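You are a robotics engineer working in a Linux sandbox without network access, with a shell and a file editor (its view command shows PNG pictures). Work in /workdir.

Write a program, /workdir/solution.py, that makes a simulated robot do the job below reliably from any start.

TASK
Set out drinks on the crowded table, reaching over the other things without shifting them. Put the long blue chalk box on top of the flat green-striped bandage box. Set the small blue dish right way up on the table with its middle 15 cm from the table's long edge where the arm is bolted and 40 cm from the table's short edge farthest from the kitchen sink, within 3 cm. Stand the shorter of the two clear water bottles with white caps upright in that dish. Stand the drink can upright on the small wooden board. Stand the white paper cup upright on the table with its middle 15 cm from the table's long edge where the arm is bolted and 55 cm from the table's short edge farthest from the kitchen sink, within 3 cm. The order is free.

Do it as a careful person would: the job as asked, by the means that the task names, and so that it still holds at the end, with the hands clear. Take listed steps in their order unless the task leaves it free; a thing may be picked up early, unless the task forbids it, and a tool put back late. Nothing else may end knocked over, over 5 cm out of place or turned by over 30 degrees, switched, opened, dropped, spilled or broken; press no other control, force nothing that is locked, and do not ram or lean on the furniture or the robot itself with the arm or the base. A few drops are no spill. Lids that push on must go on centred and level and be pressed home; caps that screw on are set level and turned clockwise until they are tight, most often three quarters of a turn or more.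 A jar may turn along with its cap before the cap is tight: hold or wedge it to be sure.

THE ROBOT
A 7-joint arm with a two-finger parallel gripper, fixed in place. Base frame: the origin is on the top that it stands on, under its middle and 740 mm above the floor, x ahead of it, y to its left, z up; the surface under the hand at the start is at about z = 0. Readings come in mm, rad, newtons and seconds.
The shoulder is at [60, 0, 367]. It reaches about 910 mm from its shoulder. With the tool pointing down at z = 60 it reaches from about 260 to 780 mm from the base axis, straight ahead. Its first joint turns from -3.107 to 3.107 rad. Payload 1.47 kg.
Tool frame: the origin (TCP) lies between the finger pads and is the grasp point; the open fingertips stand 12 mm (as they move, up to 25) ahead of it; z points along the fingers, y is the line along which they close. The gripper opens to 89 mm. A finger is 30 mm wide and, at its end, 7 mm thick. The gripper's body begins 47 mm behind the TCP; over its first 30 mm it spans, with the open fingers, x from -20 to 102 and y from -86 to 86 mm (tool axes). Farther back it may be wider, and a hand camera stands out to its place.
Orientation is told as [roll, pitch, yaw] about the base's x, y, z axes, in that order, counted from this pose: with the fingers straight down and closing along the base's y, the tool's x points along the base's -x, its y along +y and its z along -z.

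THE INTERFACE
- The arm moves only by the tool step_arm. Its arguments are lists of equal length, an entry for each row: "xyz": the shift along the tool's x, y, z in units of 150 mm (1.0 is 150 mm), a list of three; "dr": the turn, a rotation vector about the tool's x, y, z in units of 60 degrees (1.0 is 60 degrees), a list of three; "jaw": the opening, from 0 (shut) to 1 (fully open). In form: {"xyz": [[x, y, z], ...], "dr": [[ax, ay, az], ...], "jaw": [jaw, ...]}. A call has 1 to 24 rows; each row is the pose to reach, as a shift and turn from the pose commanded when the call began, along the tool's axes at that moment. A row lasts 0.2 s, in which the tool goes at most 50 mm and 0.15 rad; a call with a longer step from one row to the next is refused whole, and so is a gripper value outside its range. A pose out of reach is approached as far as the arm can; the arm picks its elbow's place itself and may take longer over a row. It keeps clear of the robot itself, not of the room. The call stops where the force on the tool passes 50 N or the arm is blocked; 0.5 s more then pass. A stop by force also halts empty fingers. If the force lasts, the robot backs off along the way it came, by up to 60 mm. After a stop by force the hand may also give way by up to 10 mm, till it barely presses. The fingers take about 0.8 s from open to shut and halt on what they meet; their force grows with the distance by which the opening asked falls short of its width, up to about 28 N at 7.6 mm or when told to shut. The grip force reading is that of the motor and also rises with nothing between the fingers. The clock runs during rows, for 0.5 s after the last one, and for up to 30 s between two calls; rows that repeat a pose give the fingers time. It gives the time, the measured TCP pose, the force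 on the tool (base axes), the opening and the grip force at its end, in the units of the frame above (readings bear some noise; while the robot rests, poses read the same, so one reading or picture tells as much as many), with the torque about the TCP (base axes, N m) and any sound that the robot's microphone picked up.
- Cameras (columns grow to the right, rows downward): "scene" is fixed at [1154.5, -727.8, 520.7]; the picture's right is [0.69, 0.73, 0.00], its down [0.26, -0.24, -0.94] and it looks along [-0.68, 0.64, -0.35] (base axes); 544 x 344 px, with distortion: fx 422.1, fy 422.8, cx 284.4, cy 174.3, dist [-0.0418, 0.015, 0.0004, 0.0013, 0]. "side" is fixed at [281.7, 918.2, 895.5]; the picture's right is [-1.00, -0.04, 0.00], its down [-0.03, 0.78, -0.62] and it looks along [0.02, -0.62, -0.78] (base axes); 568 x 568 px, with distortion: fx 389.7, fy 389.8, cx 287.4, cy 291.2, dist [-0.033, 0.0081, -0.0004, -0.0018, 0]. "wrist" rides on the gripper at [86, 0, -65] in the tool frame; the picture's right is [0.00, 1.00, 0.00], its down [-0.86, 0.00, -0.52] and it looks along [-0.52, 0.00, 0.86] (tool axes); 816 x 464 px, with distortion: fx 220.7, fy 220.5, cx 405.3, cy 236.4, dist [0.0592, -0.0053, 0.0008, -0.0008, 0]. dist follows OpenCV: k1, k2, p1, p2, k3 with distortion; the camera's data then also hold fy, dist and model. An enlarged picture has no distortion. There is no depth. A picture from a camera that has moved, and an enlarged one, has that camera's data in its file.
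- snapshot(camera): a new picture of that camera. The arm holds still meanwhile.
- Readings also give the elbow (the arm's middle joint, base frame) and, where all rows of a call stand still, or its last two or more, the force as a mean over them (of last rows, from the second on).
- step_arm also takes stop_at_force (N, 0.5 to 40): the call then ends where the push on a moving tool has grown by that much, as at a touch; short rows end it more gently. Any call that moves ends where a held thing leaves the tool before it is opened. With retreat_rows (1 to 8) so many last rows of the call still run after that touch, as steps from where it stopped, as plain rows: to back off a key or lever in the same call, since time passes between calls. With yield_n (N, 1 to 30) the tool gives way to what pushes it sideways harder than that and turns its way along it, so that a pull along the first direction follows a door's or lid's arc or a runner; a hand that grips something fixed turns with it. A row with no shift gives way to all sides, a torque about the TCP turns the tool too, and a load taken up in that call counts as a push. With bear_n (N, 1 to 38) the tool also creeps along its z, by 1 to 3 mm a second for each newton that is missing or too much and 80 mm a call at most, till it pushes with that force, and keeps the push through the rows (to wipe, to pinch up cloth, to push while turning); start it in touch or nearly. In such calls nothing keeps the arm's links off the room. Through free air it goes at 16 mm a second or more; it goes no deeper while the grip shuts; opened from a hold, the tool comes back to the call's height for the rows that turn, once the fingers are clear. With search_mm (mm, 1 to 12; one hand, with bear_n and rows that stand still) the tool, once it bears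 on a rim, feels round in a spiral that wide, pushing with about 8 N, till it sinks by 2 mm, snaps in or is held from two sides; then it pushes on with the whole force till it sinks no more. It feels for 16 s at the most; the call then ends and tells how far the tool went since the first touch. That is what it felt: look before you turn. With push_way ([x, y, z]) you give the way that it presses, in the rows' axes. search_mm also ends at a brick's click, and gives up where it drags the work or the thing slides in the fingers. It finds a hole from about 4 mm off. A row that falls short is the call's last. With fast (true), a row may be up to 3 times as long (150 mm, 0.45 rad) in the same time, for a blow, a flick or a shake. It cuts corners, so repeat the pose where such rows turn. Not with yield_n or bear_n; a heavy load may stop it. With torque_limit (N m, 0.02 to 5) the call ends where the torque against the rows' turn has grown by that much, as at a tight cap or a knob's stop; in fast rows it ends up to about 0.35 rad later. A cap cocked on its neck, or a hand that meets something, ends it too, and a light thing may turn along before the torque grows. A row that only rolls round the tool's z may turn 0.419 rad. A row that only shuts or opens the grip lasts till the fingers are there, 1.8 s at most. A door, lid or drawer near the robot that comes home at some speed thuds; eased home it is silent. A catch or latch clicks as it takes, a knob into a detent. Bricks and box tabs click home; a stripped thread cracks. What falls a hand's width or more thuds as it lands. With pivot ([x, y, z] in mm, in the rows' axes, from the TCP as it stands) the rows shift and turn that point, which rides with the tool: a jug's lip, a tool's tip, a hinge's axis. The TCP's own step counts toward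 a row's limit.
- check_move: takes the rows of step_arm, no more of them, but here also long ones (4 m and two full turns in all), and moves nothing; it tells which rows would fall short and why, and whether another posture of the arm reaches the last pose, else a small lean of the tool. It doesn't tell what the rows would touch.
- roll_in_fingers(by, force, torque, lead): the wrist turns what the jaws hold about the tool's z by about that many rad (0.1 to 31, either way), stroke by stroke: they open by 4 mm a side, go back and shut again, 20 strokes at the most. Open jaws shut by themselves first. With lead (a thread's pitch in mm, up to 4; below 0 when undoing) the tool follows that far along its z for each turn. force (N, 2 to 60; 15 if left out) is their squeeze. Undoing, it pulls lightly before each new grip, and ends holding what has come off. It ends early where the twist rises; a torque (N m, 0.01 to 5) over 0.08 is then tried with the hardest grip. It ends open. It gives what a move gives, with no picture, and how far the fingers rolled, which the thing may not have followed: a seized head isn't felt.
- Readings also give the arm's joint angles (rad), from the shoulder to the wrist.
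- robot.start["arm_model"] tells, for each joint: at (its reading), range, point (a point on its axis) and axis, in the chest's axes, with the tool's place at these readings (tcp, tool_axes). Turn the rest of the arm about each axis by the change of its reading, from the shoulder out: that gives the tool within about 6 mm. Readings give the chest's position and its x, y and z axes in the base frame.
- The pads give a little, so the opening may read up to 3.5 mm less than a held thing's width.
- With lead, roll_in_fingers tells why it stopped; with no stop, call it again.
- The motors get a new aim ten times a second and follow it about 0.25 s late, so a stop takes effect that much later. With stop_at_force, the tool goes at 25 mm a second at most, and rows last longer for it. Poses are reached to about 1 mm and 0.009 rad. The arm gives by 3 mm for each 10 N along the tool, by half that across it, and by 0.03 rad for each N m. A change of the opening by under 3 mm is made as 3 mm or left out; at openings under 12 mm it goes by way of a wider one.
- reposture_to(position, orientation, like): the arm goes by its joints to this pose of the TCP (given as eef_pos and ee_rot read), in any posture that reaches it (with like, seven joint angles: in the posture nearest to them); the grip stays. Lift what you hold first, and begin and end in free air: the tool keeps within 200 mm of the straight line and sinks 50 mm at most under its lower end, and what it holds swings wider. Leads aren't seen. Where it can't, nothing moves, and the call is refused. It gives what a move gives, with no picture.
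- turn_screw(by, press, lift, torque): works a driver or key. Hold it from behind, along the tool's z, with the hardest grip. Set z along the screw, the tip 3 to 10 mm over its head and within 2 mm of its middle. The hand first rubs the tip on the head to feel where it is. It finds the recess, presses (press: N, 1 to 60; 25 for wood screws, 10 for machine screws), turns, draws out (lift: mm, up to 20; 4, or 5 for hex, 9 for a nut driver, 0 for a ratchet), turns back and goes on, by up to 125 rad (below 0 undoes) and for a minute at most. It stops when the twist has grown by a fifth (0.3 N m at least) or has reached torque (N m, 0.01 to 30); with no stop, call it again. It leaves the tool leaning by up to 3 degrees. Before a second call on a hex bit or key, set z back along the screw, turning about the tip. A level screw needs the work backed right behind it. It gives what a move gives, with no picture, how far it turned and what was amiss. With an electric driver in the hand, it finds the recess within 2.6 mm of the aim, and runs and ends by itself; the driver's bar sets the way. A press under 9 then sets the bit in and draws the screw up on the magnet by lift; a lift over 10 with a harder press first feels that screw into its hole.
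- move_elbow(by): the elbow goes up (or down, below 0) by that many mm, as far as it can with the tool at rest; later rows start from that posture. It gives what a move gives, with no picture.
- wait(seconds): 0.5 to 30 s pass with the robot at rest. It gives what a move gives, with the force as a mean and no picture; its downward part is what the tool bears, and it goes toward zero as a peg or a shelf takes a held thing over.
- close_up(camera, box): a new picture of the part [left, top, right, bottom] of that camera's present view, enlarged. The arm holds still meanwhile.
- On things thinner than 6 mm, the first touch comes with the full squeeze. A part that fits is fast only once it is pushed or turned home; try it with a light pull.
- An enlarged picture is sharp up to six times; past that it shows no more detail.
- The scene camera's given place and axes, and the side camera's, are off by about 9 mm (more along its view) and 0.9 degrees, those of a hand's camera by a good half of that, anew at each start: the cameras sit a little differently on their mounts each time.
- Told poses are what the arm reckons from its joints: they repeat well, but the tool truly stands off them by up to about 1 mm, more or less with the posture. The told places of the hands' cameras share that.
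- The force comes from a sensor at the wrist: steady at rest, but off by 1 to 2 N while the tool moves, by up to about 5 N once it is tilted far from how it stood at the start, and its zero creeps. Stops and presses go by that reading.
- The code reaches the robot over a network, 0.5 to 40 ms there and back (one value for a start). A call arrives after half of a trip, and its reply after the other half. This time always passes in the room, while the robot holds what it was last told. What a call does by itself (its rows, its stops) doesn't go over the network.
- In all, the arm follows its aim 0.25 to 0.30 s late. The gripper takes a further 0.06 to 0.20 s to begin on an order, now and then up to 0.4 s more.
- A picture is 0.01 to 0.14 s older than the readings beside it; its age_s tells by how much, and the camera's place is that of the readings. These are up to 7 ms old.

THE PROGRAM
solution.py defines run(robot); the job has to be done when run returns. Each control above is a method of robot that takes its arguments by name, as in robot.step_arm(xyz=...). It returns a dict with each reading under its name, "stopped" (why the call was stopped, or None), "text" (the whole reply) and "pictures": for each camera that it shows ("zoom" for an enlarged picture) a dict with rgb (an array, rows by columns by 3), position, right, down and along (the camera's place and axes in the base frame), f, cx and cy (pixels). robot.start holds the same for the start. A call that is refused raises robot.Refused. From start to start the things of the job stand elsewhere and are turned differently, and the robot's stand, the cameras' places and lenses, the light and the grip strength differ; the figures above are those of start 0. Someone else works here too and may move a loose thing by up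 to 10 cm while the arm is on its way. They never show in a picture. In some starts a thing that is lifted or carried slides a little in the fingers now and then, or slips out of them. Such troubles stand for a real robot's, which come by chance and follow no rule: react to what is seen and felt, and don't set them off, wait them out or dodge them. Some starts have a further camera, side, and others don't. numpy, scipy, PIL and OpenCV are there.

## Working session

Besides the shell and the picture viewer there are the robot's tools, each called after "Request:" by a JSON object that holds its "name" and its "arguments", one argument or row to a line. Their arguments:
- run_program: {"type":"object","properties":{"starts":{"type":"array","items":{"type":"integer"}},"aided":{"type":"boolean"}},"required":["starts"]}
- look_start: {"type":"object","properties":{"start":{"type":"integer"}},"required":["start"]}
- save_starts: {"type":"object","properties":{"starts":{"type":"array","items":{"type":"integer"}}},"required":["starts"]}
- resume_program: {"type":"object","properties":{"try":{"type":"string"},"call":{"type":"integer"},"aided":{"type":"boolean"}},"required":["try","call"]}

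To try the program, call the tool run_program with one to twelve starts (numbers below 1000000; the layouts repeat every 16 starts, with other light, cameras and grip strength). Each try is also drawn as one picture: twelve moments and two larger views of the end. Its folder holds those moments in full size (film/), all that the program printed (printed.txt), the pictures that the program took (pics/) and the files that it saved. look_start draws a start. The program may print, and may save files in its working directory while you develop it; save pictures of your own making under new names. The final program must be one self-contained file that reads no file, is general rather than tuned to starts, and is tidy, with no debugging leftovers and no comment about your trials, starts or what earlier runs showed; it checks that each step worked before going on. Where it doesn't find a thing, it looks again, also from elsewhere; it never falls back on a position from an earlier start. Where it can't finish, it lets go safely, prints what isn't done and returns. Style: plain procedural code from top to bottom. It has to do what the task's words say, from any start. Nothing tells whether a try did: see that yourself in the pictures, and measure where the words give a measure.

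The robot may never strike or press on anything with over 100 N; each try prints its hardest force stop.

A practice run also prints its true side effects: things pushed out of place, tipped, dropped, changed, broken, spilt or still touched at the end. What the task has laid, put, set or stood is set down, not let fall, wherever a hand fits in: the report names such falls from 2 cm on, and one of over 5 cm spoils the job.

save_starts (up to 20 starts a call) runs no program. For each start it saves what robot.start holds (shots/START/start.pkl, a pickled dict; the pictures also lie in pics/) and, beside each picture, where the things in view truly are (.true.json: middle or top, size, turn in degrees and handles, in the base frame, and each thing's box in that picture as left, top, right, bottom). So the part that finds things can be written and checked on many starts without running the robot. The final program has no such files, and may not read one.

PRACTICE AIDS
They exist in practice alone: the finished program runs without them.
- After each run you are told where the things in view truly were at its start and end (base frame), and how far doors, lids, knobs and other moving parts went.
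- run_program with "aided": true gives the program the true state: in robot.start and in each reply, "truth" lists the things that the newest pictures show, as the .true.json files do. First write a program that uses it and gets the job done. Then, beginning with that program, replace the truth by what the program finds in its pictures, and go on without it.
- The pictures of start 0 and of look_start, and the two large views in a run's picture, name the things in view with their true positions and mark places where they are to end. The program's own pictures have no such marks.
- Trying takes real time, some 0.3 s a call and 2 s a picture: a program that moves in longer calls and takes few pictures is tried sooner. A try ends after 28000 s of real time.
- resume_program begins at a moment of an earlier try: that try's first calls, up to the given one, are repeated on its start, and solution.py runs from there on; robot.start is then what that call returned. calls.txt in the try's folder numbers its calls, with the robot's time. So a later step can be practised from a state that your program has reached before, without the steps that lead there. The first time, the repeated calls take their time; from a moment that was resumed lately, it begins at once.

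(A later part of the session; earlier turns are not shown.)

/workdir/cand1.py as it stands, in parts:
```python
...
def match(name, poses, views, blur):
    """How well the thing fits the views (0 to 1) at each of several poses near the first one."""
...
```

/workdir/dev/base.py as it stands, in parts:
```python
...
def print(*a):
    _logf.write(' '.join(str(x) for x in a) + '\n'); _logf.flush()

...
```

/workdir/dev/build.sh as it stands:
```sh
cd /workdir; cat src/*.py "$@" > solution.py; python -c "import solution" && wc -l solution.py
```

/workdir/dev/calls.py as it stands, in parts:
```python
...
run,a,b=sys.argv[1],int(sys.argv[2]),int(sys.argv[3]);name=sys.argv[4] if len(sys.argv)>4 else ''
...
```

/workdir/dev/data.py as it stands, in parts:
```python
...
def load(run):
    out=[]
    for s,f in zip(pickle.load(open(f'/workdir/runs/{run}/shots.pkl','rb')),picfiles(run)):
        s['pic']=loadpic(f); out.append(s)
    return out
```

```bash
cd /workdir; cat src/h_job.py
```

```text
# ---------------------------------------------------------------- moving a thing

CLEARANCE = 35                      # under a carried thing; more than it can slide down in the fingers


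def holding(job):
    return job.reading["gripper_width"] > 1.5 and job.reading["finger_force"] > 0.7


def take(job, name, hold, tool):
    """Go down over a thing, watching that it stays put, and grip it; tell whether it is held."""
    way = way_out(tool)
    tips = to_base(tool, hand_points(hold.opening))[:, 2].min()
    hover = shifted(tool, (top(name, job.things[name]) + 6 - tips) * way)
    terms = arm_terms(shifted(hover, 35 * way))[0]
    terms[2] = TRAVEL_HEIGHT
    swing(job, terms)
    job.opening = hold.opening
    if go_straight(job, shifted(hover, 35 * way)) and all(
            go_straight(job, stage, 4, stop_at_force=2.5) and still_there(job, name) for stage in (hover, tool)):
        set_jaws(job, hold.shut)
        if holding(job) and abs(job.reading["gripper_width"] - hold.width) < 12:
            return True
    job.failed_grips.append(tool)
    let_go(job, hold.opening)
    return False


def lowest_route(job, name, hold, tool):
    """Waypoints to a tool pose, bent so that the held thing passes low and well inside the table's edges."""
    start, end = arm_terms(job.tool)[0], arm_terms(tool)[0]
    legs = int(max(distance(job.tool, tool) / 110, abs(end[4] - start[4]) / 50, abs(end[3] - start[3]) / 25)) + 1
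    heights = widened(np.maximum(skyline(job, [name]), np.float32(60) * (job.clutter > 25)), 16)
    points, routes = np.vstack([body(name, inv(hold.tool)), hand_points(hold.width)]), []
    for bend in range(-24, 25, 4):
        route = np.linspace(start, end, 8 * legs + 1)
        route[:, 1] += bend * np.sin(np.linspace(0, np.pi, len(route))) * (legs > 2)
        tools = np.array([arm_pose(*terms) for terms in route])
        need = route[:, 2] + depth_in(job, heights, tools, points) + CLEARANCE
        need[0], need[-1] = max(need[0], start[2]), max(need[-1], end[2])
        need = np.minimum(np.maximum.accumulate(need), np.maximum.accumulate(need[::-1])[::-1])
        route[:, 2] = ndimage.maximum_filter1d(need, 17)
        near_edge = np.maximum(to_frame(job.table, tools[1:, :3, 3])[:, :2].max(axis=1) + 150, 0)
        steps = norm(np.diff(tools[:, :2, 3], axis=0), axis=1)
        routes.append((steps @ (route[1:, 2] - end[2] + 60 + near_edge), route[::8]))
    return min(routes, key=lambda entry: entry[0])[1]


def carry(job, name, hold, target):
    """Lift a held thing and take it to above a target pose; tell whether it got there."""
    route = lowest_route(job, name, hold, shifted(target @ hold.tool, CLEARANCE * UP))
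    lifted = go_straight(job, shifted(job.tool, (route[0, 2] - job.tool[2, 3]) * UP), 6) and holding(job)
    return lifted and all(swing(job, terms) and holding(job) for terms in route[1:])


def follow_base(job, name, hold):
    """Look past a held thing, from two places, for what it is to stand on; that may have been moved."""
    base, views = STANDS_ON[name], []
    place = job.things[base][:3, 3]
    above = job.tool @ inv(hold.tool)
    for sideways in (90, 30):
        if not carry(job, name, hold, shifted(above, sideways * heading(polar(place)[1] + 90))):
            return
        views.append(hiding(look_at(job, place, 170), [body(name, job.tool @ inv(hold.tool))]))
    job.things.pop(name)
    find(job, base, views, place, 130, True)


def set_down(job, tool):
    """Lower the hand to about this pose, till what it holds is borne; tell whether it is."""
    go_straight(job, shifted(tool, max(job.tool[2, 3] - tool[2, 3], 10) * UP))
    hanging = job.robot.wait(seconds=0.5)["contact_force"][2]
    for _ in range(6):
        near = shifted(tool, min(8, job.tool[2, 3] - tool[2, 3]) * UP)
        follow(job, straight(job.tool, near, 3) + straight(near, shifted(near, -22 * UP), 1.5), stop_at_force=2)
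        job.reading = job.robot.wait(seconds=0.5)
        if not holding(job):
            break
        if abs(job.tool[2, 3] - tool[2, 3]) < 6 or job.reading["contact_force"][2] > hanging + 0.7:
            return True
    return False


def deliver(job, name, hold, targets):
    """Carry a held thing to the best of the poses that targets() gives and set it down; tell whether it got there."""
    base = STANDS_ON.get(name)
    for _ in range(5):
        costs, poses = with_spins(job, name, hazards(job, [name, base]), targets())
        cost, target = best_target(job, hazards(job, [name]), hold, costs, poses)
        if cost == np.inf or not holding(job):
            break
        if carry(job, name, hold, target):
            job.things[name] = job.tool @ inv(hold.tool)
            on_base = base in job.things and norm((target - job.things[base])[:2, 3]) < 50
            if not on_base or still_there(job, base):
                return set_down(job, target @ hold.tool)
            follow_base(job, name, hold)
    return False


def move(job, name, aside=False):
    """Take a thing to its place, or to the bare table if it is in the way or needs a new grip first."""
    choices = [(0, lambda: goals(job, name)), (8, lambda: parking(job, name, False))][aside:]
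    if SHAPES[name].is_round and name != DISH and tilt_of(job.things[name]) > 45:
        choices.append((16, lambda: parking(job, name, True)))
    best = np.inf, None, None, None
    for detour, targets in choices:
        if detour < best[0]:
            cost, hold, tool = plan(job, name, targets())
            if cost + detour < best[0]:
                best = cost + detour, hold, tool, targets
    _, hold, tool, targets = best
    if hold is None or not take(job, name, hold, tool):
        return
    job.slipped.discard(name)
    if not deliver(job, name, hold, targets):
        job.upset.add(name)
        put_back = deliver(job, name, hold, lambda: [(0, tool @ inv(hold.tool))])
        if not put_back and holding(job):
            set_down(job, shifted(job.tool, -foot(name, job.tool @ inv(hold.tool)) * UP))
    job.things[name] = at = job.tool @ inv(hold.tool)
    if not holding(job):
        job.slipped.add(name)
        job.things[name] = shifted(at, -foot(name, at) * UP)
    let_go(job, hold.opening)


# ---------------------------------------------------------------- the job

def in_place(job, name):
    if name in job.slipped or name not in job.things or STANDS_ON.get(name, name) not in job.things:
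        return False
    at, place = job.things[name], goal_place(job, name)
    off = at[:3, 3] - place
    if name in (CHALK, CAN):
        near = np.all(np.abs(off @ job.things[STANDS_ON[name]][:3, :2]) < ((22, 15) if name == CHALK else (70, 30)))
    else:
        near = norm(off[:2]) < (14 if name == BOTTLE else 22)
    level = np.abs(at[2, 1:3]).max() > np.cos(np.radians(8)) if name == CHALK else tilt_of(at) < 7
    return bool(near and level and abs(foot(name, at) - place[2]) < 10)


def in_the_way(job, name):
    """A thing of the job that stands where this one is to go, lies on it, or has stopped it as it rolled."""
    at, goal = job.things[name], goals(job, name)[0][1]
    rolled = SHAPES[name].is_round and tilt_of(at) > 45 and foot(name, at) < 5
    for other in ORDER:
        if other == name or other not in job.things:
            continue
        under = footprint(job.table, body(other, job.things[other]))
        at_goal, over, beside = ((under & footprint(job.table, body(name, where), margin)).sum() > 4
                                 for where, margin in ((goal, 10), (at, 0), (at, 20)))
        on_it = over and job.things[other][2, 3] > at[2, 3]
        if (rolled and beside) or (other != STANDS_ON.get(name) and (at_goal or on_it)):
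            return other
    return None


def work_on(job, name):
    """Make one attempt at a thing, and look at what came of it."""
    if name in STANDS_ON and not locate(job, STANDS_ON[name]):
        return
    if not locate(job, name) or in_place(job, name):
        return
    other = in_the_way(job, name)
    if other is None:
        move(job, name)
    elif locate(job, other) and in_the_way(job, name) == other:
        move(job, other, aside=True)
    locate(job, other or name)


def do_job(job):
    attempts = dict.fromkeys(ORDER, 0)
    for _ in range(3):
        for name in ORDER:
            while not in_place(job, name) and attempts[name] < 7:
                work_on(job, name)
                attempts[name] += 1 if name in job.things else 4
        for name in (BOTTLE, DISH, CUP, CAN, BOARD, CHALK, BANDAGES):
            locate(job, name)
        if all(in_place(job, name) or attempts[name] >= 7 for name in ORDER):
            return


def run(robot):
    job = SimpleNamespace(
        robot=robot, reading=robot.start, mount=np.eye(4),
        tool=measured_pose(robot.start), opening=89,    # as last commanded
        things={}, first_poses={},                      # poses by name: as last seen, and as first seen
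        upset=set(),                                    # things that may have fallen over
        slipped=set(),                                  # things that left the fingers and are yet to be set down
        doubted=[], failed_grips=[])                    # poses of things that seemed moved, and of failed grips
    if not take_stock(job):
        print("Nothing is done: the table's edges were not found.")
        return
    do_job(job)
    for name in ORDER:
        print(f"The {name} is in its place." if in_place(job, name) else f"Not done: the {name} is not in its place.")
```

```bash
cd /workdir; cat dev/harness.py dev/resume.py dev/calls.py; python3 -c "
from PIL import Image
ims=[Image.open(f'runs/023_start310/pics/{n}_zoom.png').convert('RGB') for n in ('181','187','190','204','207','210')]
w,h=600,340
o=Image.new('RGB',(w*2,h*3))
for i,im in enumerate(ims): o.paste(im.resize((w,h)),((i%2)*w,(i//2)*h))
o.save('tmp/a.png')
"
```

```text
# ======== development harness (not part of the final program) ========
import pickle as _pk, time as _tm, traceback as _tb
_TN={CHALK:'blue chalk box',BANDAGES:'bandage box',BOARD:'small wooden board',DISH:'blue dish',CAN:'drink can',CUP:'paper cup',BOTTLE:'small water bottle'}
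_H=SimpleNamespace(n=0,pics=0,T={},calls=[],f=None,clock=0,depth=0,job=None)
def _log(*a):
    _H.f.write(f'{_H.n:3d} p{_H.pics:<3d}{_H.clock:4.0f}s '+' '.join(str(x) for x in a)+'\n');_H.f.flush()
def _r(x,k=0): return str(np.round(np.asarray(x,float),k).tolist() if k else np.rint(x).astype(int).tolist()).replace(' ','')
def _err(name,at):
    t=_H.T.get(_TN.get(name))
    return f"{_r(at[:3,3])} t{tilt_of(at):.0f}"+(f" err{_r(at[:3,3]-t['centre'],1)} T{t['tilt']}" if t else '')
class _Proxy:
    def __init__(s,robot): s.robot=robot;s.start=robot.start;s.Refused=robot.Refused
    def __getattr__(s,name):
        def call(**kw):
            _H.n+=1
            try: r=getattr(s.robot,name)(**kw)
            except s.robot.Refused as e:
                _log('REFUSED',name,str(e)[:150]);_H.calls.append((name,kw,None));raise
            _H.clock=r.get('clock',_H.clock);_H.pics+=name=='close_up'
            if name=='close_up': kw=dict(kw,_tag=[(f.f_code.co_name,f.f_locals.get('name')) for f,_ in _tb.walk_stack(__import__('sys')._getframe()) if f.f_code.co_name in('locate','still_there','follow_base','survey','take','deliver')][:2])
            _H.calls.append((name,kw,{k:v for k,v in r.items() if k not in('pictures','text')}))
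            for t in r.get('truth') or []:
                o=_H.T.get(t['name']);_H.T[t['name']]=t
                if o and 'centre' in t and 'size' in t and t['name'] not in('green cup','small water bottle cap') and norm(np.subtract(t['centre'],o['centre']))>3 and t['name']!=getattr(_H,'held',None): _log('   moved:',t['name'],_r(np.subtract(t['centre'],o['centre'])),'tilt',t.get('tilt'))
            if r.get('stopped'): _log('   stopped:',r['stopped'][:36],_r(r['eef_pos']),'F',_r(r['contact_force'],1),'w',r['gripper_width'])
            return r
        return call
def _wrap(fn,show):
    g=globals()[fn]
    def w(*a,**k):
        out=g(*a,**k);s=show(out,*a,**k)
        if s: _log(fn,s)
        return out
    globals()[fn]=w
_last={}
_wrap('fit',lambda o,*a,**k:_last.update(fit=o,start=a[1]))
def _others(o): return [e for e in o if distance(e[1],o[0][1])>15 or e[1][:3,2]@o[0][1][:3,2]<.9][:1]
_wrap('search',lambda o,name,v,m,reach,fallen,al:f"{name} r{reach}{' fallen' if fallen else ''} "+(f"{o[0][0]:.2f} {_err(name,o[0][1])}"+''.join(f" | {s:.2f} d{distance(a,o[0][1]):.0f}" for s,a in _others(o)) if o else 'none'))
_wrap('is_lookalike',lambda o,job,name,s,at:o and f'{name} {s:.2f} was {_last["fit"][0]:.2f}')
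_wrap('find',lambda o,job,name,*a:not o and name+' NOT FOUND')
_wrap('find_mount',lambda o,v:_r(o[:3,3],1))
_wrap('find_table_colour',lambda o,v:_r(o,2))
_wrap('find_table',lambda o,v:'None' if o is None else f'{_r(o[:3,3],1)} {yaw_of(o[:3,0]):.1f}')
_wrap('plan',lambda o,job,name,t:f'{name} cost {o[0]:.1f} '+(f'{_r(np.r_[arm_terms(o[2])])} w{o[1].width}/{o[1].opening}' if o[1] else ''))
_wrap('match',lambda o,n,p,*a:_last.update(m=o,p=p))
_wrap('still_there',lambda o,job,name,*a:f'{name} {o or "FALSE"} {_last["m"].max():.2f} d{distance(_last["p"][0],_last["p"][_last["m"].argmax()]):.1f}')
def _took(o,job,name,*a):
    _H.held=_TN[name] if o else None
    return f'{name} {o or "FALSE"} w{job.reading["gripper_width"]} ff{job.reading["finger_force"]} q{_r(job.reading["joint angles"],1)}'
_wrap('take',_took)
_wrap('carry',lambda o,*a,**k:not o and 'FALSE')
_wrap('arrived',lambda o,job,r,t:not o and not r['stopped'] and f'SHORT {_r(measured_pose(r)[:3,3]-t[:3,3])} q{_r(r["joint angles"],1)}')
_wrap('set_down',lambda o,job,*a:f'{o or "FALSE"} {_r(np.r_[arm_terms(job.tool)])} dz{job.tool[2,3]-a[-1][2,3]:.1f} F{_r(job.reading["contact_force"],1)} q{_r(job.reading["joint angles"],1)}')
_wrap('let_go',lambda o,*a:setattr(_H,'held',None))
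_wrap('in_the_way',lambda o,job,name:o and f'{name}: {o}')
_wrap('work_on',lambda o,job,name:f'{name} -> {in_place(job,name)}')
_wrap('clutter_heights',lambda o,job,v:_pk.dump(dict(clutter=o,mount=job.mount,table=job.table,table_colour=job.table_colour,things=dict(job.things)),open('job.pkl','wb')))
_run=run
def run(robot):
    _H.f=open('log.txt','w');t0=_tm.process_time()
    try: _run(_Proxy(robot))
    except Exception:
        _log(_tb.format_exc());print(_tb.format_exc()[-700:])
    finally:
        _log('cpu',round(_tm.process_time()-t0));_pk.dump((robot.start,_H.calls),open('calls.pkl','wb'))


# resumed tries: things that have fallen are pointed out
_ch=clutter_heights
def clutter_heights(job,views):
    for name in ORDER:
        c=np.array(_H.T[_TN[name]]['centre'])
        if _H.T[_TN[name]]['tilt']>20 or name not in job.things or norm(job.things[name][:3,3]-c)>15:
            job.things.pop(name,None);job.first_poses.pop(name,None);job.upset.add(name);find(job,name,views,c,40,True)
    return _ch(job,views)
_run2=run
def run(robot):
    robot.start["pictures"]=robot.snapshot(camera="wrist")["pictures"];_run2(robot)
import pickle,sys,numpy as np
run,a,b=sys.argv[1],int(sys.argv[2]),int(sys.argv[3]);name=sys.argv[4] if len(sys.argv)>4 else ''
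start,calls=pickle.load(open(f'/workdir/runs/{run}/calls.pkl','rb'))
for n,(c,kw,r) in enumerate(calls,1):
    if a<=n<=b and r and 'eef_pos' in r and c not in('wait','close_up'):
        print(n,c[:4],len(kw.get('jaw',[])),r['clock'],np.rint(r['eef_pos']),np.degrees(r['ee_rot']).round(),r['contact_force'],r['gripper_width'],r['finger_force'],(r['stopped'] or '')[11:30],[(t['centre'],t['tilt']) for t in r.get('truth') or [] if t['name']==name])
```

View /workdir/tmp/a.png

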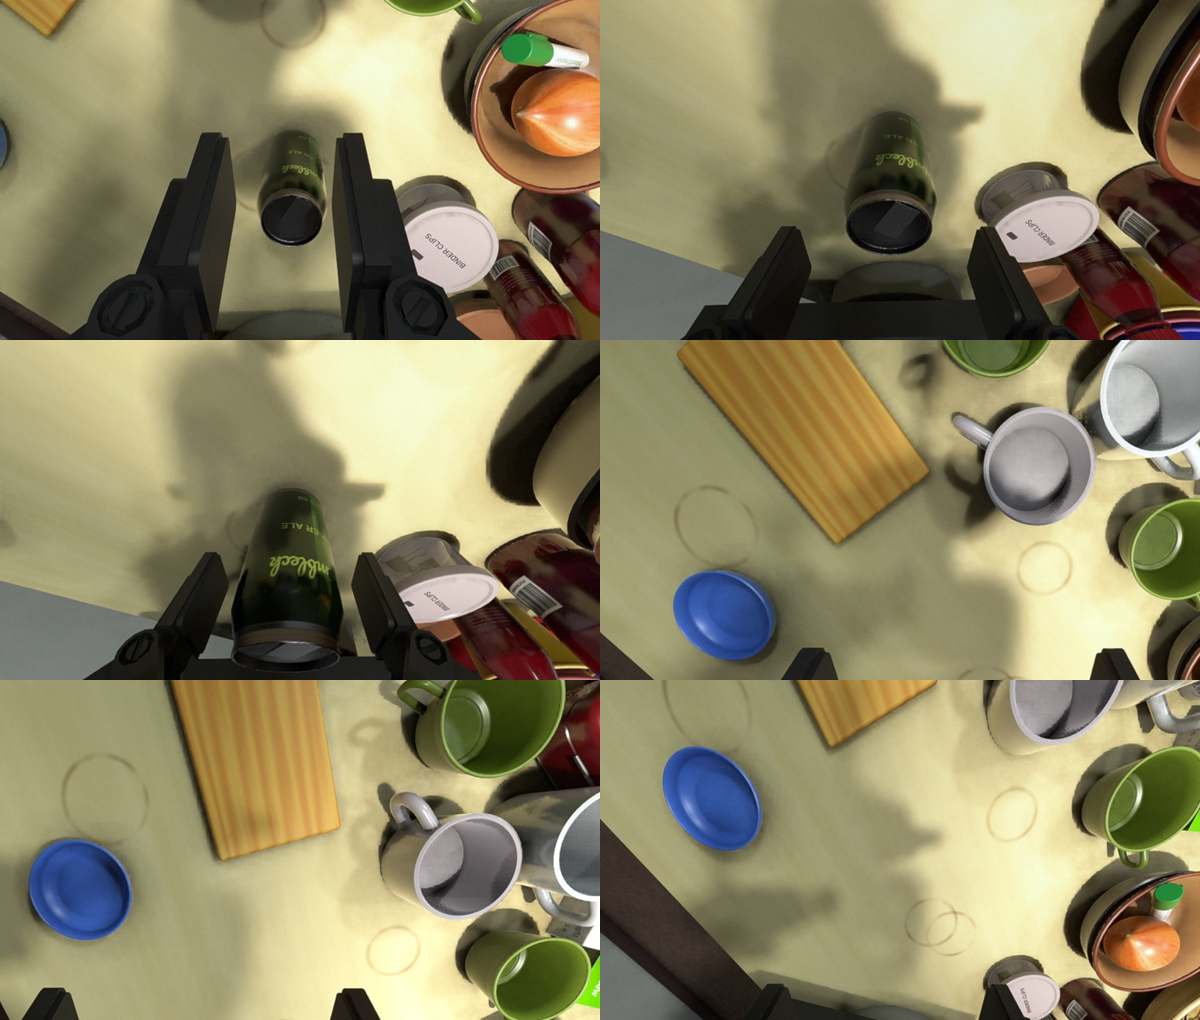

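```bash
cd /workdir; cat > solution.py <<'E'
def show(r):
    print(r.get('clock'), r.get('eef_pos'), r.get('ee_rot'), r.get('gripper_width'), r.get('finger_force'), r.get('contact_force'), r.get('stopped'), [(t['centre'],t.get('tilt')) for t in r.get('truth') or [] if t['name']=='drink can'])
def run(robot):
    show(robot.start); print(robot.start.get('text','')[:900])
    for k in range(8):
        show(robot.snapshot(camera='side'))
        robot.wait(seconds=0.5)
E
```

```text
(no output)
```

Request:
{"name": "resume_program", "arguments": {
  "try": "023_start310",
  "call": 168,
  "aided": true
}}

```text
start 310: the program ran to its end; ended at 239 s after 16 calls; force stops 0; side effects: drink can is still touched; picture: runs/024_start310/film.png
truly, at the start (base frame, mm): blue chalk box middle [526.0, 207.0, 43.0], turned 43.0 degrees; bandage box middle [696.0, 390.0, 31.0], turned 33.0 degrees; blue dish middle [584.0, 276.0, 24.0], turned 45.0 degrees; bare table strip top [156.0, 156.0, 0.0], turned 45.0 degrees; small water bottle middle [805.0, 363.0, 63.0], turned -5.0 degrees; drink can middle [309.0, -9.0, 53.0], turned 56.0 degrees; small wooden board middle [545.0, 230.0, 6.0], turned 45.0 degrees; paper cup middle [791.0, -94.0, 80.0], turned 18.0 degrees
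truly, at the end (base frame, mm): blue chalk box middle [694.0, 389.0, 59.0], turned 33.0 degrees; bandage box middle [696.0, 390.0, 31.0], turned 33.0 degrees; blue dish middle [340.0, 305.0, 13.0], turned 66.0 degrees; bare table strip top [156.0, 156.0, 0.0], turned 45.0 degrees; small water bottle middle [805.0, 363.0, 63.0], turned -5.0 degrees; drink can middle [427.0, 101.0, 53.0], turned 74.0 degrees; small wooden board middle [545.0, 230.0, 6.0], turned 45.0 degrees; paper cup middle [791.0, -94.0, 80.0], turned 18.0 degrees; low grey mug middle [538.0, 41.0, 32.0], turned 70.0 degrees; green cup middle [632.0, 91.0, 29.0], turned 100.0 degrees; white mug middle [584.0, -60.0, 42.0], turned -128.0 degrees; green cup middle [477.0, -122.0, 29.0], turned -139.0 degrees; toothbrush middle [685.0, -22.0, 69.0], turned 72.0 degrees; red tin lid middle [675.0, -40.0, 52.0], turned to -0.0 degrees (shut 0.0, open 108.0); marker cap middle [419.0, -182.0, 72.0], turned -24.0 degrees; vitamin bottle cap middle [617.0, -120.0, 71.0], turned 150.0 degrees
truly, parts that move: flashlight switch slides from 0 (shut) to 7 (open) mm: -0 at the start, -0 to -0 on the way, -0 at the end; red tin lid turns from 0 (shut) to 108 (open) degrees: -0 at the start, -0 to -0 on the way, -0 at the end; thick catalog cover turns from 0 (shut) to 175 (open) degrees: -0 at the start, -0 to -0 on the way, -0 at the end; large glasses case lid turns from 0 (shut) to 108 (open) degrees: -0 at the start, -0 to -0 on the way, -0 at the end; phone lid turns from 0 (shut) to 155 (open) degrees: -0 at the start, -0 to -0 on the way, -0 at the end
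230.7 [437.7, 105.0, 126.5] [0.001, -0.108, -2.871] 44.1 20.6 [-0.3, -0.6, 0.0] the held thing left the tool; the commanded pose is now the measured one [([427.0, 101.0, 53.0], 1)]
clock: 230.7
eef_pos: [437.7, 105.0, 126.5]
ee_rot: [0.001, -0.108, -2.871]
contact_force: [-0.3, -0.6, 0.0]
ft_torque: [0.04, -0.07, 0.0]
gripper_width: 44.1
finger_force: 20.6
joint angles: [0.257, 0.204, 0.016, 2.438, -0.009, 0.609, 0.009]
elbow: [167.1, 28.9, 642.8]
chest position: [0.2, 0.1, 367.0]
chest axes: [[1.0, 0.0, 0.0], [0.0, 1.0, 0.0], [0.0, 0.0, 1.0]]
stopped: the held thing left the tool; the commanded pose is now the measured one
None None None None None None None [([427.0, 101.0, 53.0], 1)]
None None None None None None None [([427.0, 101.0, 53.0], 1)]
None None None None None None None [([427.0, 101.0, 53.0], 1)]
None None None None None None None [([427.0, 101.0, 53.0], 1)]
None None None None None None None [([427.0, 101.0, 53.0], 1)]
None None None None None None None [([427.0, 101.0, 53.0], 1)]
None None None None None None None [([427.0, 101.0, 53.0], 1)]
None None None None None None None [([427.0, 101.0, 53.0], 1)]
```

```bash
cd /workdir; sh dev/build.sh; cmp solution.py cand1.py && echo clean
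```

```text
1237 solution.py
clean
```

```bash
cd /workdir; ls runs/024_start310/pics; cat src/f_plan.py; cat src/b_shapes.py
```

```text
197_side.json
197_side.png
199_side.json
199_side.png
201_side.json
201_side.png
203_side.json
203_side.png
205_side.json
205_side.png
207_side.json
207_side.png
209_side.json
209_side.png
212_side.json
212_side.png
# ---------------------------------------------------------------- choosing grips and places

def arm_pose(radius, bearing, height, pitch, roll):
    """A tool pose in the arm's plane: the fingers lean outward by pitch; at no roll the camera is outermost."""
    return pose(SHOULDER * [1, 1, 0] + radius * heading(bearing) + height * UP,
                turn("ZYZ", bearing, -pitch, roll + 180) @ DOWN)


def arm_terms(tools):
    """Radius, bearing, height, pitch and roll of tool poses, and their lean out of the arm's plane."""
    radius, bearing = polar(tools[..., :3, 3])
    axes = Rotation.from_rotvec(np.multiply.outer(-bearing, UP), True).as_matrix() @ tools[..., :3, :3] * [1, -1, -1]
    pitch, roll = -yaw_of(axes[..., ::-2, 2]), yaw_of(axes[..., 1, 1::-1])
    side = np.degrees(np.arcsin(np.clip(-axes[..., 1, 2], -1, 1)))
    return np.array([radius, bearing, tools[..., 2, 3], pitch, roll]), side


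def wrist_place(radius, height, pitch):
    """Where the wrist joint is from the shoulder: outward and upward."""
    sin, cos = np.sin(np.radians(pitch)), np.cos(np.radians(pitch))
    return radius - 246.8 * sin - 76 * cos, height + 246.8 * cos - 76 * sin - SHOULDER[2]


def posture(radius, bearing, height, pitch, roll):
    """Joint angles with the elbow up and the whole arm in one upright plane."""
    upper, fore = 297.7, 351.2
    out, up = wrist_place(radius, height, pitch)
    bend = np.arccos(np.clip((out ** 2 + up ** 2 - upper ** 2 - fore ** 2) / (2 * upper * fore), -1, 1))
    shoulder = np.arctan2(out, up) - np.arctan2(fore * np.sin(bend), upper + fore * np.cos(bend)) - 0.177
    elbow = bend + 0.4
    return [np.radians(bearing), shoulder, 0, elbow, 0, np.radians(180 - pitch) - shoulder - elbow, np.radians(-roll)]


TRAVEL_HEIGHT = 255                 # of the TCP, for an empty hand to pass over everything
MARGINS = {0: 20, 8: 4, 16: 1.5, 28: 0.7}     # cost of coming within so many mm of something


def strain(tools):
    """A cost of the arm's posture for each tool pose; infinite where it can't go down to it from above."""
    (radius, _, height, pitch, roll), side = arm_terms(tools)
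    out, up = wrist_place(radius, height, pitch)
    far = np.hypot(out, np.maximum(np.abs(up), np.abs(up + TRAVEL_HEIGHT - height))) + side ** 2 / 40
    cost = ((pitch - 12) / 40) ** 2 + (side / 14) ** 2 + (roll / 190) ** 2 + np.maximum(far - 615, 0) / 15
    cost += np.maximum(200 - out, 0) / 30
    low_over_base = (out < 220) & (up < -170)
    return np.where((far > 643) | (out < 172) | low_over_base | (np.abs(side) > 21) | (np.abs(roll) > 160)
                    | (np.abs(pitch) > 62), np.inf, cost)


def hazards(job, without):
    heights = skyline(job, without)
    return np.array([widened(heights + np.minimum(heights / 3, margin), margin) for margin in MARGINS])


def crowding(job, layers, poses, points):
    """A cost, for each pose, of a body's coming near other things."""
    return list(MARGINS.values()) @ np.clip(depth_in(job, layers, poses, points) / 15, 0, 1)


def grip(point, axes, back, width, opening, shut=0, cost=0.0):
    """A way to hold a thing: the tool's pose in the thing's frame, the width held and the openings to ask for."""
    return SimpleNamespace(tool=pose(point - back * (axes @ DOWN)[:, 2], axes @ DOWN), width=width,
                           opening=opening, shut=shut, cost=cost)


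def grips(name, fallen):
    """The ways to hold a thing. The dish is pinched by its wall, and so is the soft cup unless it has fallen."""
    found = []
    if name == CHALK:
        for face, lean, flip, along in product(range(4), range(-42, 43, 6), (0, 180), (0, -20, 20)):
            width, half_height = (36, 13) if face % 2 else (26, 18)
            depth = (half_height - 4 - 15 * abs(np.sin(np.radians(lean)))) / np.cos(np.radians(lean))
            found += [grip(np.array([along, 0, 0]), turn("XYZ", 90 * face, lean, flip), 24.5 - depth, width,
                           width + spare, cost=abs(along) / 20 + (lean / 50) ** 2 + 12 / spare) for spare in (14, 28)]
    for spin, flip in product(range(0, 360, 15), (0, 180)):
        if name == DISH:
            found.append(grip(13 * UP - 46 * heading(spin), turn("ZYZ", spin, -17, flip + 90), 7, 7, 30))
        if name == CUP and not fallen:
            found += [grip(20 * UP - 35 * heading(spin), turn("ZYZ", spin, -11, flip + 90) @ turn("y", lean), 0, 7, 32,
                           cost=abs(lean) / 30) for lean in range(-30, 31, 10)]
        for lean in range(0, 181, 6):
            axes = turn("ZYZ", spin, -lean, flip)
            if name == CAN:
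                found.append(grip(np.interp(lean, (60, 120), (24, -24)) * UP, axes, 0, 53, 80))
            if name == CUP and fallen and lean >= 30:
                found.append(grip(0 * UP, axes, 11, 66, 89, shut=60))
            if name == BOTTLE and lean <= 48:
                found.append(grip(56 * UP, axes, 6, 30, 58))
            if name == BOTTLE and lean >= 42:
                found.append(grip(np.interp(lean, (50, 130), (20, -26)) * UP, axes, 0, 49, 72, cost=1.0))
    return found


def facing_arm(name, at):
    """The same pose; a round thing is spun so that its x axis points outward, or upward if it lies."""
    if not SHAPES[name].is_round:
        return at
    way = heading(polar(at[:3, 3])[1]) if abs(at[2, 2]) > 0.7 else UP
    return at @ pose(0, turn("z", yaw_of(way @ at[:3, :3])))


def spins(name, at):
    """The poses that look the same as this one."""
    if SHAPES[name].is_round:
        return [facing_arm(name, at) @ pose(0, turn("z", spin)) for spin in range(0, 360, 15)]
    return [at @ pose(0, turn("ZX", flip, roll)) for flip, roll in product((0, 180), repeat=2)]


def resting(name, place, axes=np.eye(3)):
    """The pose of a thing that rests on a place."""
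    return pose(place - foot(name, pose(0, axes)) * UP, axes)


def goal_place(job, name):
    """The middle of the spot that a thing is to stand on."""
    if name in FROM_EDGES:
        return to_base(job.table, -np.r_[FROM_EDGES[name], 0])
    base = STANDS_ON[name]
    return to_base(job.things[base], (-9 if base == DISH else SHAPES[base].size[2] / 2) * UP)


def goals(job, name):
    """Poses that do the job for a thing, each with a cost for being off the ideal."""
    place = goal_place(job, name)
    if name == CHALK:
        return [(abs(yaw) / 15, resting(name, place, job.things[BANDAGES][:3, :3] @ turn("ZX", yaw, roll)))
                for yaw, roll in product((0, -8, 8, -20, 20), (0, 90))]
    if name == CAN:
        return [(abs(along) / 40, resting(name, place + along * job.things[BOARD][:3, 0])) for along in (0, -40, 40)]
    offsets = product((9, 17), range(0, 360, 45)) if name in FROM_EDGES else []
    return [(off / 16, resting(name, place + off * heading(way))) for off, way in [(0, 0), *offsets]]


def parking(job, name, lying):
    """Poses on the bare table, out of the way, from which a thing can be taken anew."""
    poses = []
    for x, y in product(range(-620, -100, 70), (-110, -180, -300)):
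        place = to_base(job.table, (x, y, 0))
        if all(norm(place - goal_place(job, other)) > 115 for other in FROM_EDGES if other != name):
            radius, bearing = polar(place)
            axes = turn("ZY", bearing, (-79 if name == CUP else -90) if lying else 0)
            poses += [(abs(radius - 510) / 50, resting(name, place, axes @ turn("x", roll)))
                      for roll in ((0, 90) if name == CHALK else [0])]
    return poses


def with_spins(job, name, layers, targets):
    """Costs and poses of all spins of the targets, with the cost of the thing's being crowded there."""
    costs, poses = [], []
    for cost, at in targets:
        cost += crowding(job, layers, shifted(at, 16 * UP)[None], SHAPES[name].hull)[0]
        poses += spins(name, at)
        costs += [cost] * (len(poses) - len(costs))
    return np.array(costs), np.array(poses)


def best_target(job, layers, hold, costs, poses):
    """The least cost, and its pose, for setting down a thing that is held in this grip."""
    costs = costs + strain(poses @ hold.tool)
    near = np.argsort(costs)[:min(60, np.isfinite(costs).sum() + 1)]
    costs = costs[near] + crowding(job, layers, poses[near] @ hold.tool, hand_points(hold.opening))
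    return costs.min(), poses[near[costs.argmin()]]


def plan(job, name, targets):
    """The cheapest way to take a thing to one of the targets: its cost, the grip and the tool's pose to take it."""
    at, layers = facing_arm(name, job.things[name]), hazards(job, [name])
    costs, poses = with_spins(job, name, hazards(job, [name, STANDS_ON.get(name)]), targets)
    holds = [hold for hold in grips(name, tilt_of(at) > 45) if (at @ hold.tool)[2, 2] < -0.45]
    for hold in holds:
        tips = to_base(at @ hold.tool, hand_points(hold.width))[:, 2].min()
        hold.tool = shifted(hold.tool, max(foot(name, at) + 3 - tips, 0) * at[2, :3])
    tools = np.reshape([at @ hold.tool for hold in holds], (-1, 4, 4))
    if not holds:
        return np.inf, None, None
    taking = strain(tools) + [hold.cost for hold in holds]
    for k in np.flatnonzero(np.isfinite(taking)):
        taking[k] += crowding(job, layers, tools[k:k + 1], hand_points(holds[k].opening))[0]
        taking[k] += sum(4 * max(1 - angle(tools[k], tried) / 40, 0) for tried in job.failed_grips
                         if distance(tools[k], tried) < 25)
    best = np.inf, None, None
    for k in np.argsort(taking):
        if taking[k] >= best[0]:
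            break
        cost = taking[k] + best_target(job, layers, holds[k], costs, poses)[0]
        if cost < best[0]:
            best = cost, holds[k], tools[k]
    return best


# ---------------------------------------------------------------- the things and their looks

# The shades of each paint, as middle and spread of (log red/green, log blue/green, log green).
# They count from the colour of the table top, which takes out the light and the camera's cast.
PAINTS = {
    "table": [((0.0, 0.0, 0.0), (0.06, 0.1, 1.6))],
    "floor": [((0.16, 0.16, -1.5), (0.07, 0.1, 1.0))],
    "wood": [((0.22, -0.38, -0.3), (0.11, 0.28, 1.4))],
    "blue": [((-0.6, 0.95, -0.9), (0.45, 0.4, 1.4))],
    "navy": [((-0.25, 0.9, -1.6), (0.28, 0.4, 1.2)), ((-0.4, 1.3, -1.4), (0.35, 0.45, 1.2))],
    "teal": [((-0.6, 0.02, -0.6), (0.33, 0.24, 1.4))],
    "white": [((-0.09, 0.31, -0.2), (0.09, 0.14, 1.0))],
    "paper": [((-0.02, 0.23, -0.2), (0.07, 0.11, 1.1))],
    "steel": [((0.0, 0.3, -1.0), (0.09, 0.15, 2.2))],
    "green": [((-0.1, -0.15, -1.3), (0.25, 0.4, 1.2)), ((-0.7, -0.6, -1.2), (0.55, 0.7, 1.4))],
}


def sample(place, normal, paint, area=0.0, edge=(0, 0, 0), beyond=None):
    """A patch of surface, or a piece of its border that runs anticlockwise round it.

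    With the normal of the surface beyond it, the border shows only where it is the outline.
    """
    beyond = -normal if beyond is None else beyond
    return np.r_[place, normal, beyond, edge, area, list(PAINTS).index(paint)]


def shape(size, samples, hull, least_score, is_round):
    rows = np.array(samples, np.float32)
    return SimpleNamespace(size=np.array(size, float), hull=np.reshape(hull, (-1, 3)), least_score=least_score,
                           is_round=is_round, place=rows[:, :3], normal=rows[:, 3:6], beyond=rows[:, 6:9],
                           edge=rows[:, 9:12], area=rows[:, 12], paint=rows[:, 13].astype(int))


def box_shape(size, panels, least_score):
    """A box with painted panels (corner, along, across, paint) that face the way of along x across."""
    samples = []
    for *sides, paint in panels:
        corner, along, across = np.array(sides, float)
        area = norm(along) * norm(across)
        normal = np.cross(along, across) / area
        samples += [sample(corner + a * along + b * across, normal, paint, area / 15)
                    for a, b in product((0.1, 0.3, 0.5, 0.7, 0.9), (0.2, 0.5, 0.8))]
        for side in (along, across, -along, -across):
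            count = int(norm(side) / 14) + 2
            samples += [sample(corner + side * (k + 0.5) / count, normal, paint, edge=side / count)
                        for k in range(count)]
            corner = corner + side
    hull = lattice(*(np.linspace(-side / 2, side / 2, side // 16 + 2) for side in size))
    return shape(size, samples, hull, least_score, False)


def round_shape(size, profile, least_score):
    """A round thing; its profile lists (radius, height, paint up to the next point), from the bottom."""
    rows, step = [], 2 * np.pi / 24
    points = np.array([(radius, 0, height) for radius, height, _ in profile], float)
    sides = np.diff(points, axis=0)
    normals = np.cross([0, 1, 0], sides) / norm(sides, axis=1)[:, None]
    for k, (side, normal) in enumerate(zip(sides, normals)):
        paint, count = profile[k][2], int(norm(side) / 14) + 1
        if paint is None:
            continue
        left, right = turn("z", -7.5) @ normal, turn("z", 7.5) @ normal
        for place in points[k] + np.outer(np.arange(count) + 0.5, side / count):
            rows += [sample(place, normal, paint, place[0] * step * norm(side) / count),
                     sample(place, left, paint, edge=side / count, beyond=right),
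                     sample(place, right, paint, edge=-side / count, beyond=left)]
        for place, other, way in ((points[k], k - 1, 1), (points[k + 1], k + 1, -1)):
            if place[0] > 0:
                beyond = normals[other] if profile[other][2] == paint else None
                rows.append(sample(place, normal, paint, edge=(0, way * place[0] * step, 0), beyond=beyond))
    turns = [turn("z", 15 * k).T for k in range(24)]
    samples = [np.r_[(row[:12].reshape(4, 3) @ spin).ravel(), row[12:]] for spin in turns for row in rows]
    return shape(size, samples, np.vstack([points, points[:-1] + sides / 2]) @ turns[::2], least_score, True)


CHALK, DISH, CAN, CUP, BOTTLE = ORDER = "chalk box", "blue dish", "drink can", "paper cup", "short water bottle"
BANDAGES, BOARD, TALL_BOTTLE = "bandage box", "wooden board", "tall water bottle"
STANDS_ON = {CHALK: BANDAGES, CAN: BOARD, BOTTLE: DISH}
FROM_EDGES = {DISH: (400, 150), CUP: (550, 150)}    # from the far short edge and the arm's long edge

SHAPES = {
    CHALK: box_shape((112, 26, 36), [((-56, -1, 18), (112, 0, 0), (0, 14, 0), "blue"),
                                     ((-56, -13, 18), (112, 0, 0), (0, 12, 0), "white"),
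                                     ((-56, 1, -18), (112, 0, 0), (0, -14, 0), "blue"),
                                     ((-56, 13, -18), (112, 0, 0), (0, -12, 0), "white"),
                                     ((-56, -13, -18), (112, 0, 0), (0, 0, 36), "blue"),
                                     ((56, 13, -18), (-112, 0, 0), (0, 0, 36), "blue"),
                                     ((56, -13, -18), (0, 26, 0), (0, 0, 36), "white"),
                                     ((-56, 13, -18), (0, -26, 0), (0, 0, 36), "white")], 0.38),
    CAN: round_shape((53, 53, 106), [(0, -53, "steel"), (20, -53, "steel"), (25.5, -43, "steel"),
                                     (25.5, -39, "green"), (25.5, 36, "green"), (21.3, 48, "steel"),
                                     (21, 53, "steel"), (0, 53, None)], 0.3),
    CUP: round_shape((81, 81, 70), [(0, -35, "paper"), (27.5, -35, "paper"), (40, 31, "paper"),
                                    (42.5, 35, "paper"), (41, 37, "paper"), (0, 37, None)], 0.3),
    BOTTLE: round_shape((50, 50, 126), [(0, -63, None), (24, -63, None), (24, -19, "navy"), (24, 24, None),
                                        (15, 56, "white"), (15, 68, "white"), (0, 68, None)], 0.38),
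    TALL_BOTTLE: round_shape((60, 60, 188), [(0, -94, None), (30, -94, None), (30, -9, "navy"), (30, 29, None),
                                             (15, 86, "white"), (15, 98, "white"), (0, 98, None)], 0.38),
    DISH: round_shape((98, 98, 26), [(0, -13, "blue"), (34, -13, "blue"), (45, 2, "blue"), (48.7, 12, "blue"),
                                     (0, 12, None)], 0.48),
    BANDAGES: box_shape((108, 66, 21), [((-43, -33, 10.5), (51, 0, 0), (0, 66, 0), "teal"),
                                        ((8, -33, 10.5), (46, 0, 0), (0, 66, 0), "blue")], 0.42),
    BOARD: box_shape((205, 122, 11), [((-102.5, -61, 0), (205, 0, 0), (0, 122, 0), "wood")], 0.3),
}
```

View /workdir/runs/024_start310/film.png

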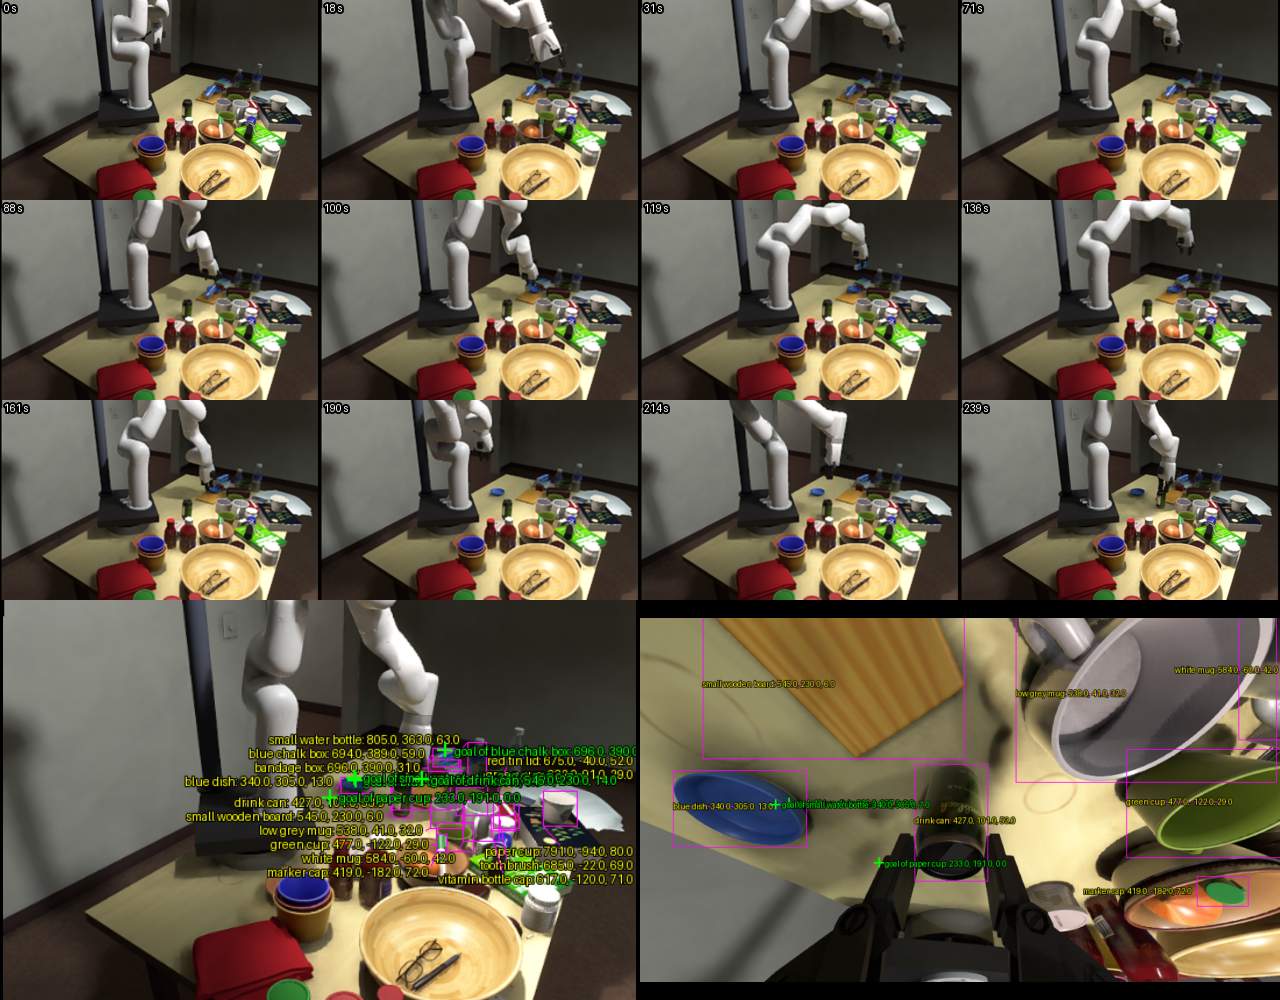

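```bash
cd /workdir; cat > tmp/slips.py <<'E'
import pickle,glob,numpy as np
for f in sorted(glob.glob('runs/*/calls.pkl')):
    try: start,calls=pickle.load(open(f,'rb'))
    except Exception as e: continue
    prev=None
    for n,(c,kw,r) in enumerate(calls,1):
        if not r or 'gripper_width' not in r: continue
        if r.get('stopped') and 'left' in r['stopped']:
            print(f.split('/')[1],n,c[:4],'z',r['eef_pos'][2],'w',prev['gripper_width'],'->',r['gripper_width'],'ff',prev['finger_force'],'->',r['finger_force'],'Fz',prev['contact_force'][2],r['contact_force'][2])
        elif prev and c!='close_up' and prev['finger_force']>3 and r['finger_force']>3 and abs(prev['gripper_width']-r['gripper_width'])>1.5 and r['gripper_width']>1.5:
            print('   change',f.split('/')[1],n,c[:4],'z',r['eef_pos'][2],'w',prev['gripper_width'],'->',r['gripper_width'],'ff',prev['finger_force'],'->',r['finger_force'],(r.get('stopped') or '')[:30])
        prev=r
E
python3 tmp/slips.py; sed -n 1,60p dev/drops.py
```

```text
013_start103 193 step z 144.0 w 67.1 -> 66.0 ff 5.5 -> 0.1 Fz 3.0 -0.1
013_start103 222 step z 102.2 w 88.9 -> 69.2 ff 0.1 -> 9.1 Fz -0.2 0.0
   change 013_start103 223 step z 158.5 w 69.2 -> 66.8 ff 9.1 -> 4.9 
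   change 013_start103 253 step z 166.5 w 68.4 -> 66.3 ff 5.2 -> 3.3 
013_start103 359 step z 99.2 w 88.9 -> 67.6 ff 0.0 -> 9.1 Fz -0.4 -0.6
013_start103 360 step z 138.9 w 67.6 -> 67.1 ff 9.1 -> 2.1 Fz -0.6 -0.5
013_start112 63 step z 111.7 w 26.1 -> 0.0 ff 27.8 -> 23.1 Fz 2.5 0.0
013_start121 218 step z 138.8 w 67.5 -> 66.9 ff 6.4 -> 7.3 Fz 3.9 -0.5
013_start121 219 step z 156.0 w 66.9 -> 65.9 ff 7.3 -> 0.1 Fz -0.5 -0.2
   change 013_start130 192 step z 155.2 w 68.0 -> 70.0 ff 5.0 -> 10.6 
   change 013_start130 193 repo z 154.8 w 70.0 -> 67.6 ff 10.6 -> 4.7 
014_start115 75 step z 99.6 w 73.7 -> 74.1 ff 1.2 -> 2.8 Fz 0.3 1.6
015_start103 66 step z 104.4 w 26.0 -> 0.0 ff 27.5 -> 21.3 Fz 0.3 -0.2
015_start129 200 repo z 152.3 w 7.0 -> 0.0 ff 24.8 -> 20.5 Fz -0.1 -0.1
017_start212 186 step z 71.8 w 7.9 -> 0.0 ff 27.6 -> 23.6 Fz 2.6 0.1
021_start237 331 step z 181.9 w 30.0 -> 0.0 ff 28.2 -> 22.8 Fz 2.9 -0.1


# fault injection: each thing is let fall once, somewhere on its way
_dropped=set();_carry=carry;_swing=swing;_D=SimpleNamespace(left=None,rng=None)
def carry(job,name,hold,target):
    _D.rng=_D.rng or np.random.default_rng(int(abs(job.robot.start['eef_pos'][0])*10))
    if name not in _dropped:
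        n=len(lowest_route(job,name,hold,shifted(target@hold.tool,CLEARANCE*UP)))-1
        _dropped.add(name);_D.left=_D.rng.uniform(0,n);_D.hold=hold;_D.name=name
    return _carry(job,name,hold,target)
def swing(job,terms):
    if _D.left is None: return _swing(job,terms)
    if _D.left>1:
        _D.left-=1;return _swing(job,terms)
    a=arm_terms(job.tool)[0];t=a+_D.left*(terms-a);_D.left=None
    t[3]+=(-1 if t[3]>10 else 1)*_D.rng.uniform(5,28)
    _swing(job,t);set_jaws(job,_D.hold.opening);go_straight(job,shifted(job.tool,20*UP));set_jaws(job,0)
    t=_H.T[_TN[_D.name]];_log('INJECTED drop',_D.name,_r(job.tool[:3,3]),t['centre'],t['tilt']);return False
```

```bash
cd /workdir; cat runs/023_start301/printed.txt; awk '{printf "%s%s ", (NR%20==1? "\n" $1 "@" $2 ": ":""), substr($4,1,1)}' runs/023_start301/calls.txt
```

```text
The chalk box is in its place.
The blue dish is in its place.
The drink can is in its place.
The paper cup is in its place.
The short water bottle is in its place.

1@3.4: r w c r w c r w c r w c r w c r w c r w 
21@21.4: c r w c r w c r w c r w c r w c r r w c 
41@67.8: r w c r w c r w c r w c r w c r s s w c 
61@92.8: s w c s s s r s r r w c s r w c s r w c 
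81@116.1: s r w c s w s s w s s s r w c r w c r w 
101@143.7: c r w c r w c r w c r s s w c s w c s s 
121@172.2: r r r s w s w s s s r w c r w c r w c r 
141@198.3: r w c r w c r w c r w c r w c r w c r s 
161@220.0: s w c s w c s s s r w c r w c r w c r w 
181@240.1: c r w c r w c r w c r w c r w c r s s w 
201@264.1: c s w c s s r r s s s s r w c r w c r w 
221@288.9: c r r w c r w c r w c r w c r w c r w c 
241@313.4: r s s w c s s s r w c r w c r w c r r w 
261@336.5: c r w c r w c r w c r w c r w c r s s w 
281@361.9: c s w c s s s r s r r r s w s w s w s w 
301@393.7: s w s w s s s r w c r w c r w c r w c r 
321@419.8: w c r w c r w c r w c r w c r s s w c s 
341@445.9: w c s s r r r r w c s w s w s s s r r w 
361@473.5: c r w c r w c r r w c r w c r w c r s s 
381@499.4: w c s w c s s r r r r r r s w s w s s s 
401@529.7: r w c r w c r w c r w c r w c r w c r r 
421@548.8: r w c r w c r w c r s s w c s w c s s r 
441@575.0: r r r r w c s w s w s s s r w c r w c r 
461@599.1: w c r w c r w c r w c r w c r w c r w c 
481@615.8: r w c r w c r w c r w c r w c r w c r w 
501@635.7: c r w c r w c r r w c r w c r w c r w c 
521@655.9: r w c r w c 
```

```bash
cd /workdir; cat > tmp/weights.py <<'E'
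import pickle,glob,numpy as np,re
TN={'chalk box':'blue chalk box','blue dish':'blue dish','drink can':'drink can','paper cup':'paper cup','short water bottle':'small water bottle'}
out={k:[] for k in TN}
for f in sorted(glob.glob('runs/01[5-7]*/calls.pkl')+glob.glob('runs/02*/calls.pkl')):
    try: start,calls=pickle.load(open(f,'rb'))
    except Exception as e: continue
    for l in open(f.replace('calls.pkl','log.txt')):
        m=re.match(r'\s*(\d+) p\d+\s*\d+s take (.*?) True',l)
        if not m: continue
        n=int(m[1]);name=m[2];row=[];rel0=None;rel=None
        for c,kw,r in calls[n-1:n+12]:
            if not r or 'gripper_width' not in r or c=='close_up': continue
            if r['finger_force']<3 or 'stop_at_force' in kw: break
            t=[t for t in r.get('truth') or [] if t['name']==TN[name]]
            if t:
                rel=np.linalg.norm(np.subtract(t[0]['centre'],r['eef_pos']));rel0=rel0 or rel
            row.append(r['contact_force'][2])
        if len(row)>1: out[name].append((np.min(row[1:]),np.max(row[1:]),(rel or 0)-(rel0 or 0)))
for k,v in out.items():
    v=np.array(v);print(k,len(v),'Fz min',np.percentile(v[:,0],[0,50,100]),'max',np.percentile(v[:,1],[0,50,90,100]),'slid',np.sort(v[:,2].round())[-10:])
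E
python3 tmp/weights.py
```

```text
chalk box 44 Fz min [-2.8  -0.85  0.  ] max [-1.6 -0.5  0.   0.6] slid [-0.  1.  1.  1.  1.  1.  1. 14. 25. 47.]
blue dish 42 Fz min [-1.4 -0.5  0.4] max [-1.1 -0.1  0.4  9.3] slid [ 2.  2.  2.  2.  2.  2.  2.  2.  3. 37.]
drink can 46 Fz min [-2.8 -2.2 -1.6] max [-2.4 -1.9 -1.5 -1.1] slid [-0.  0. -0.  1.  1.  2.  3.  4.  5. 19.]
paper cup 42 Fz min [-1.1 -0.2  0.1] max [-0.3  0.2  0.6  0.7] slid [-0. -0.  1.  1.  1.  2.  4.  4.  5. 87.]
short water bottle 45 Fz min [-3.6 -1.1  0. ] max [-2.9 -0.6 -0.1  1. ] slid [ 1.  1.  1.  2.  3.  3.  3.  6. 27. 54.]
```

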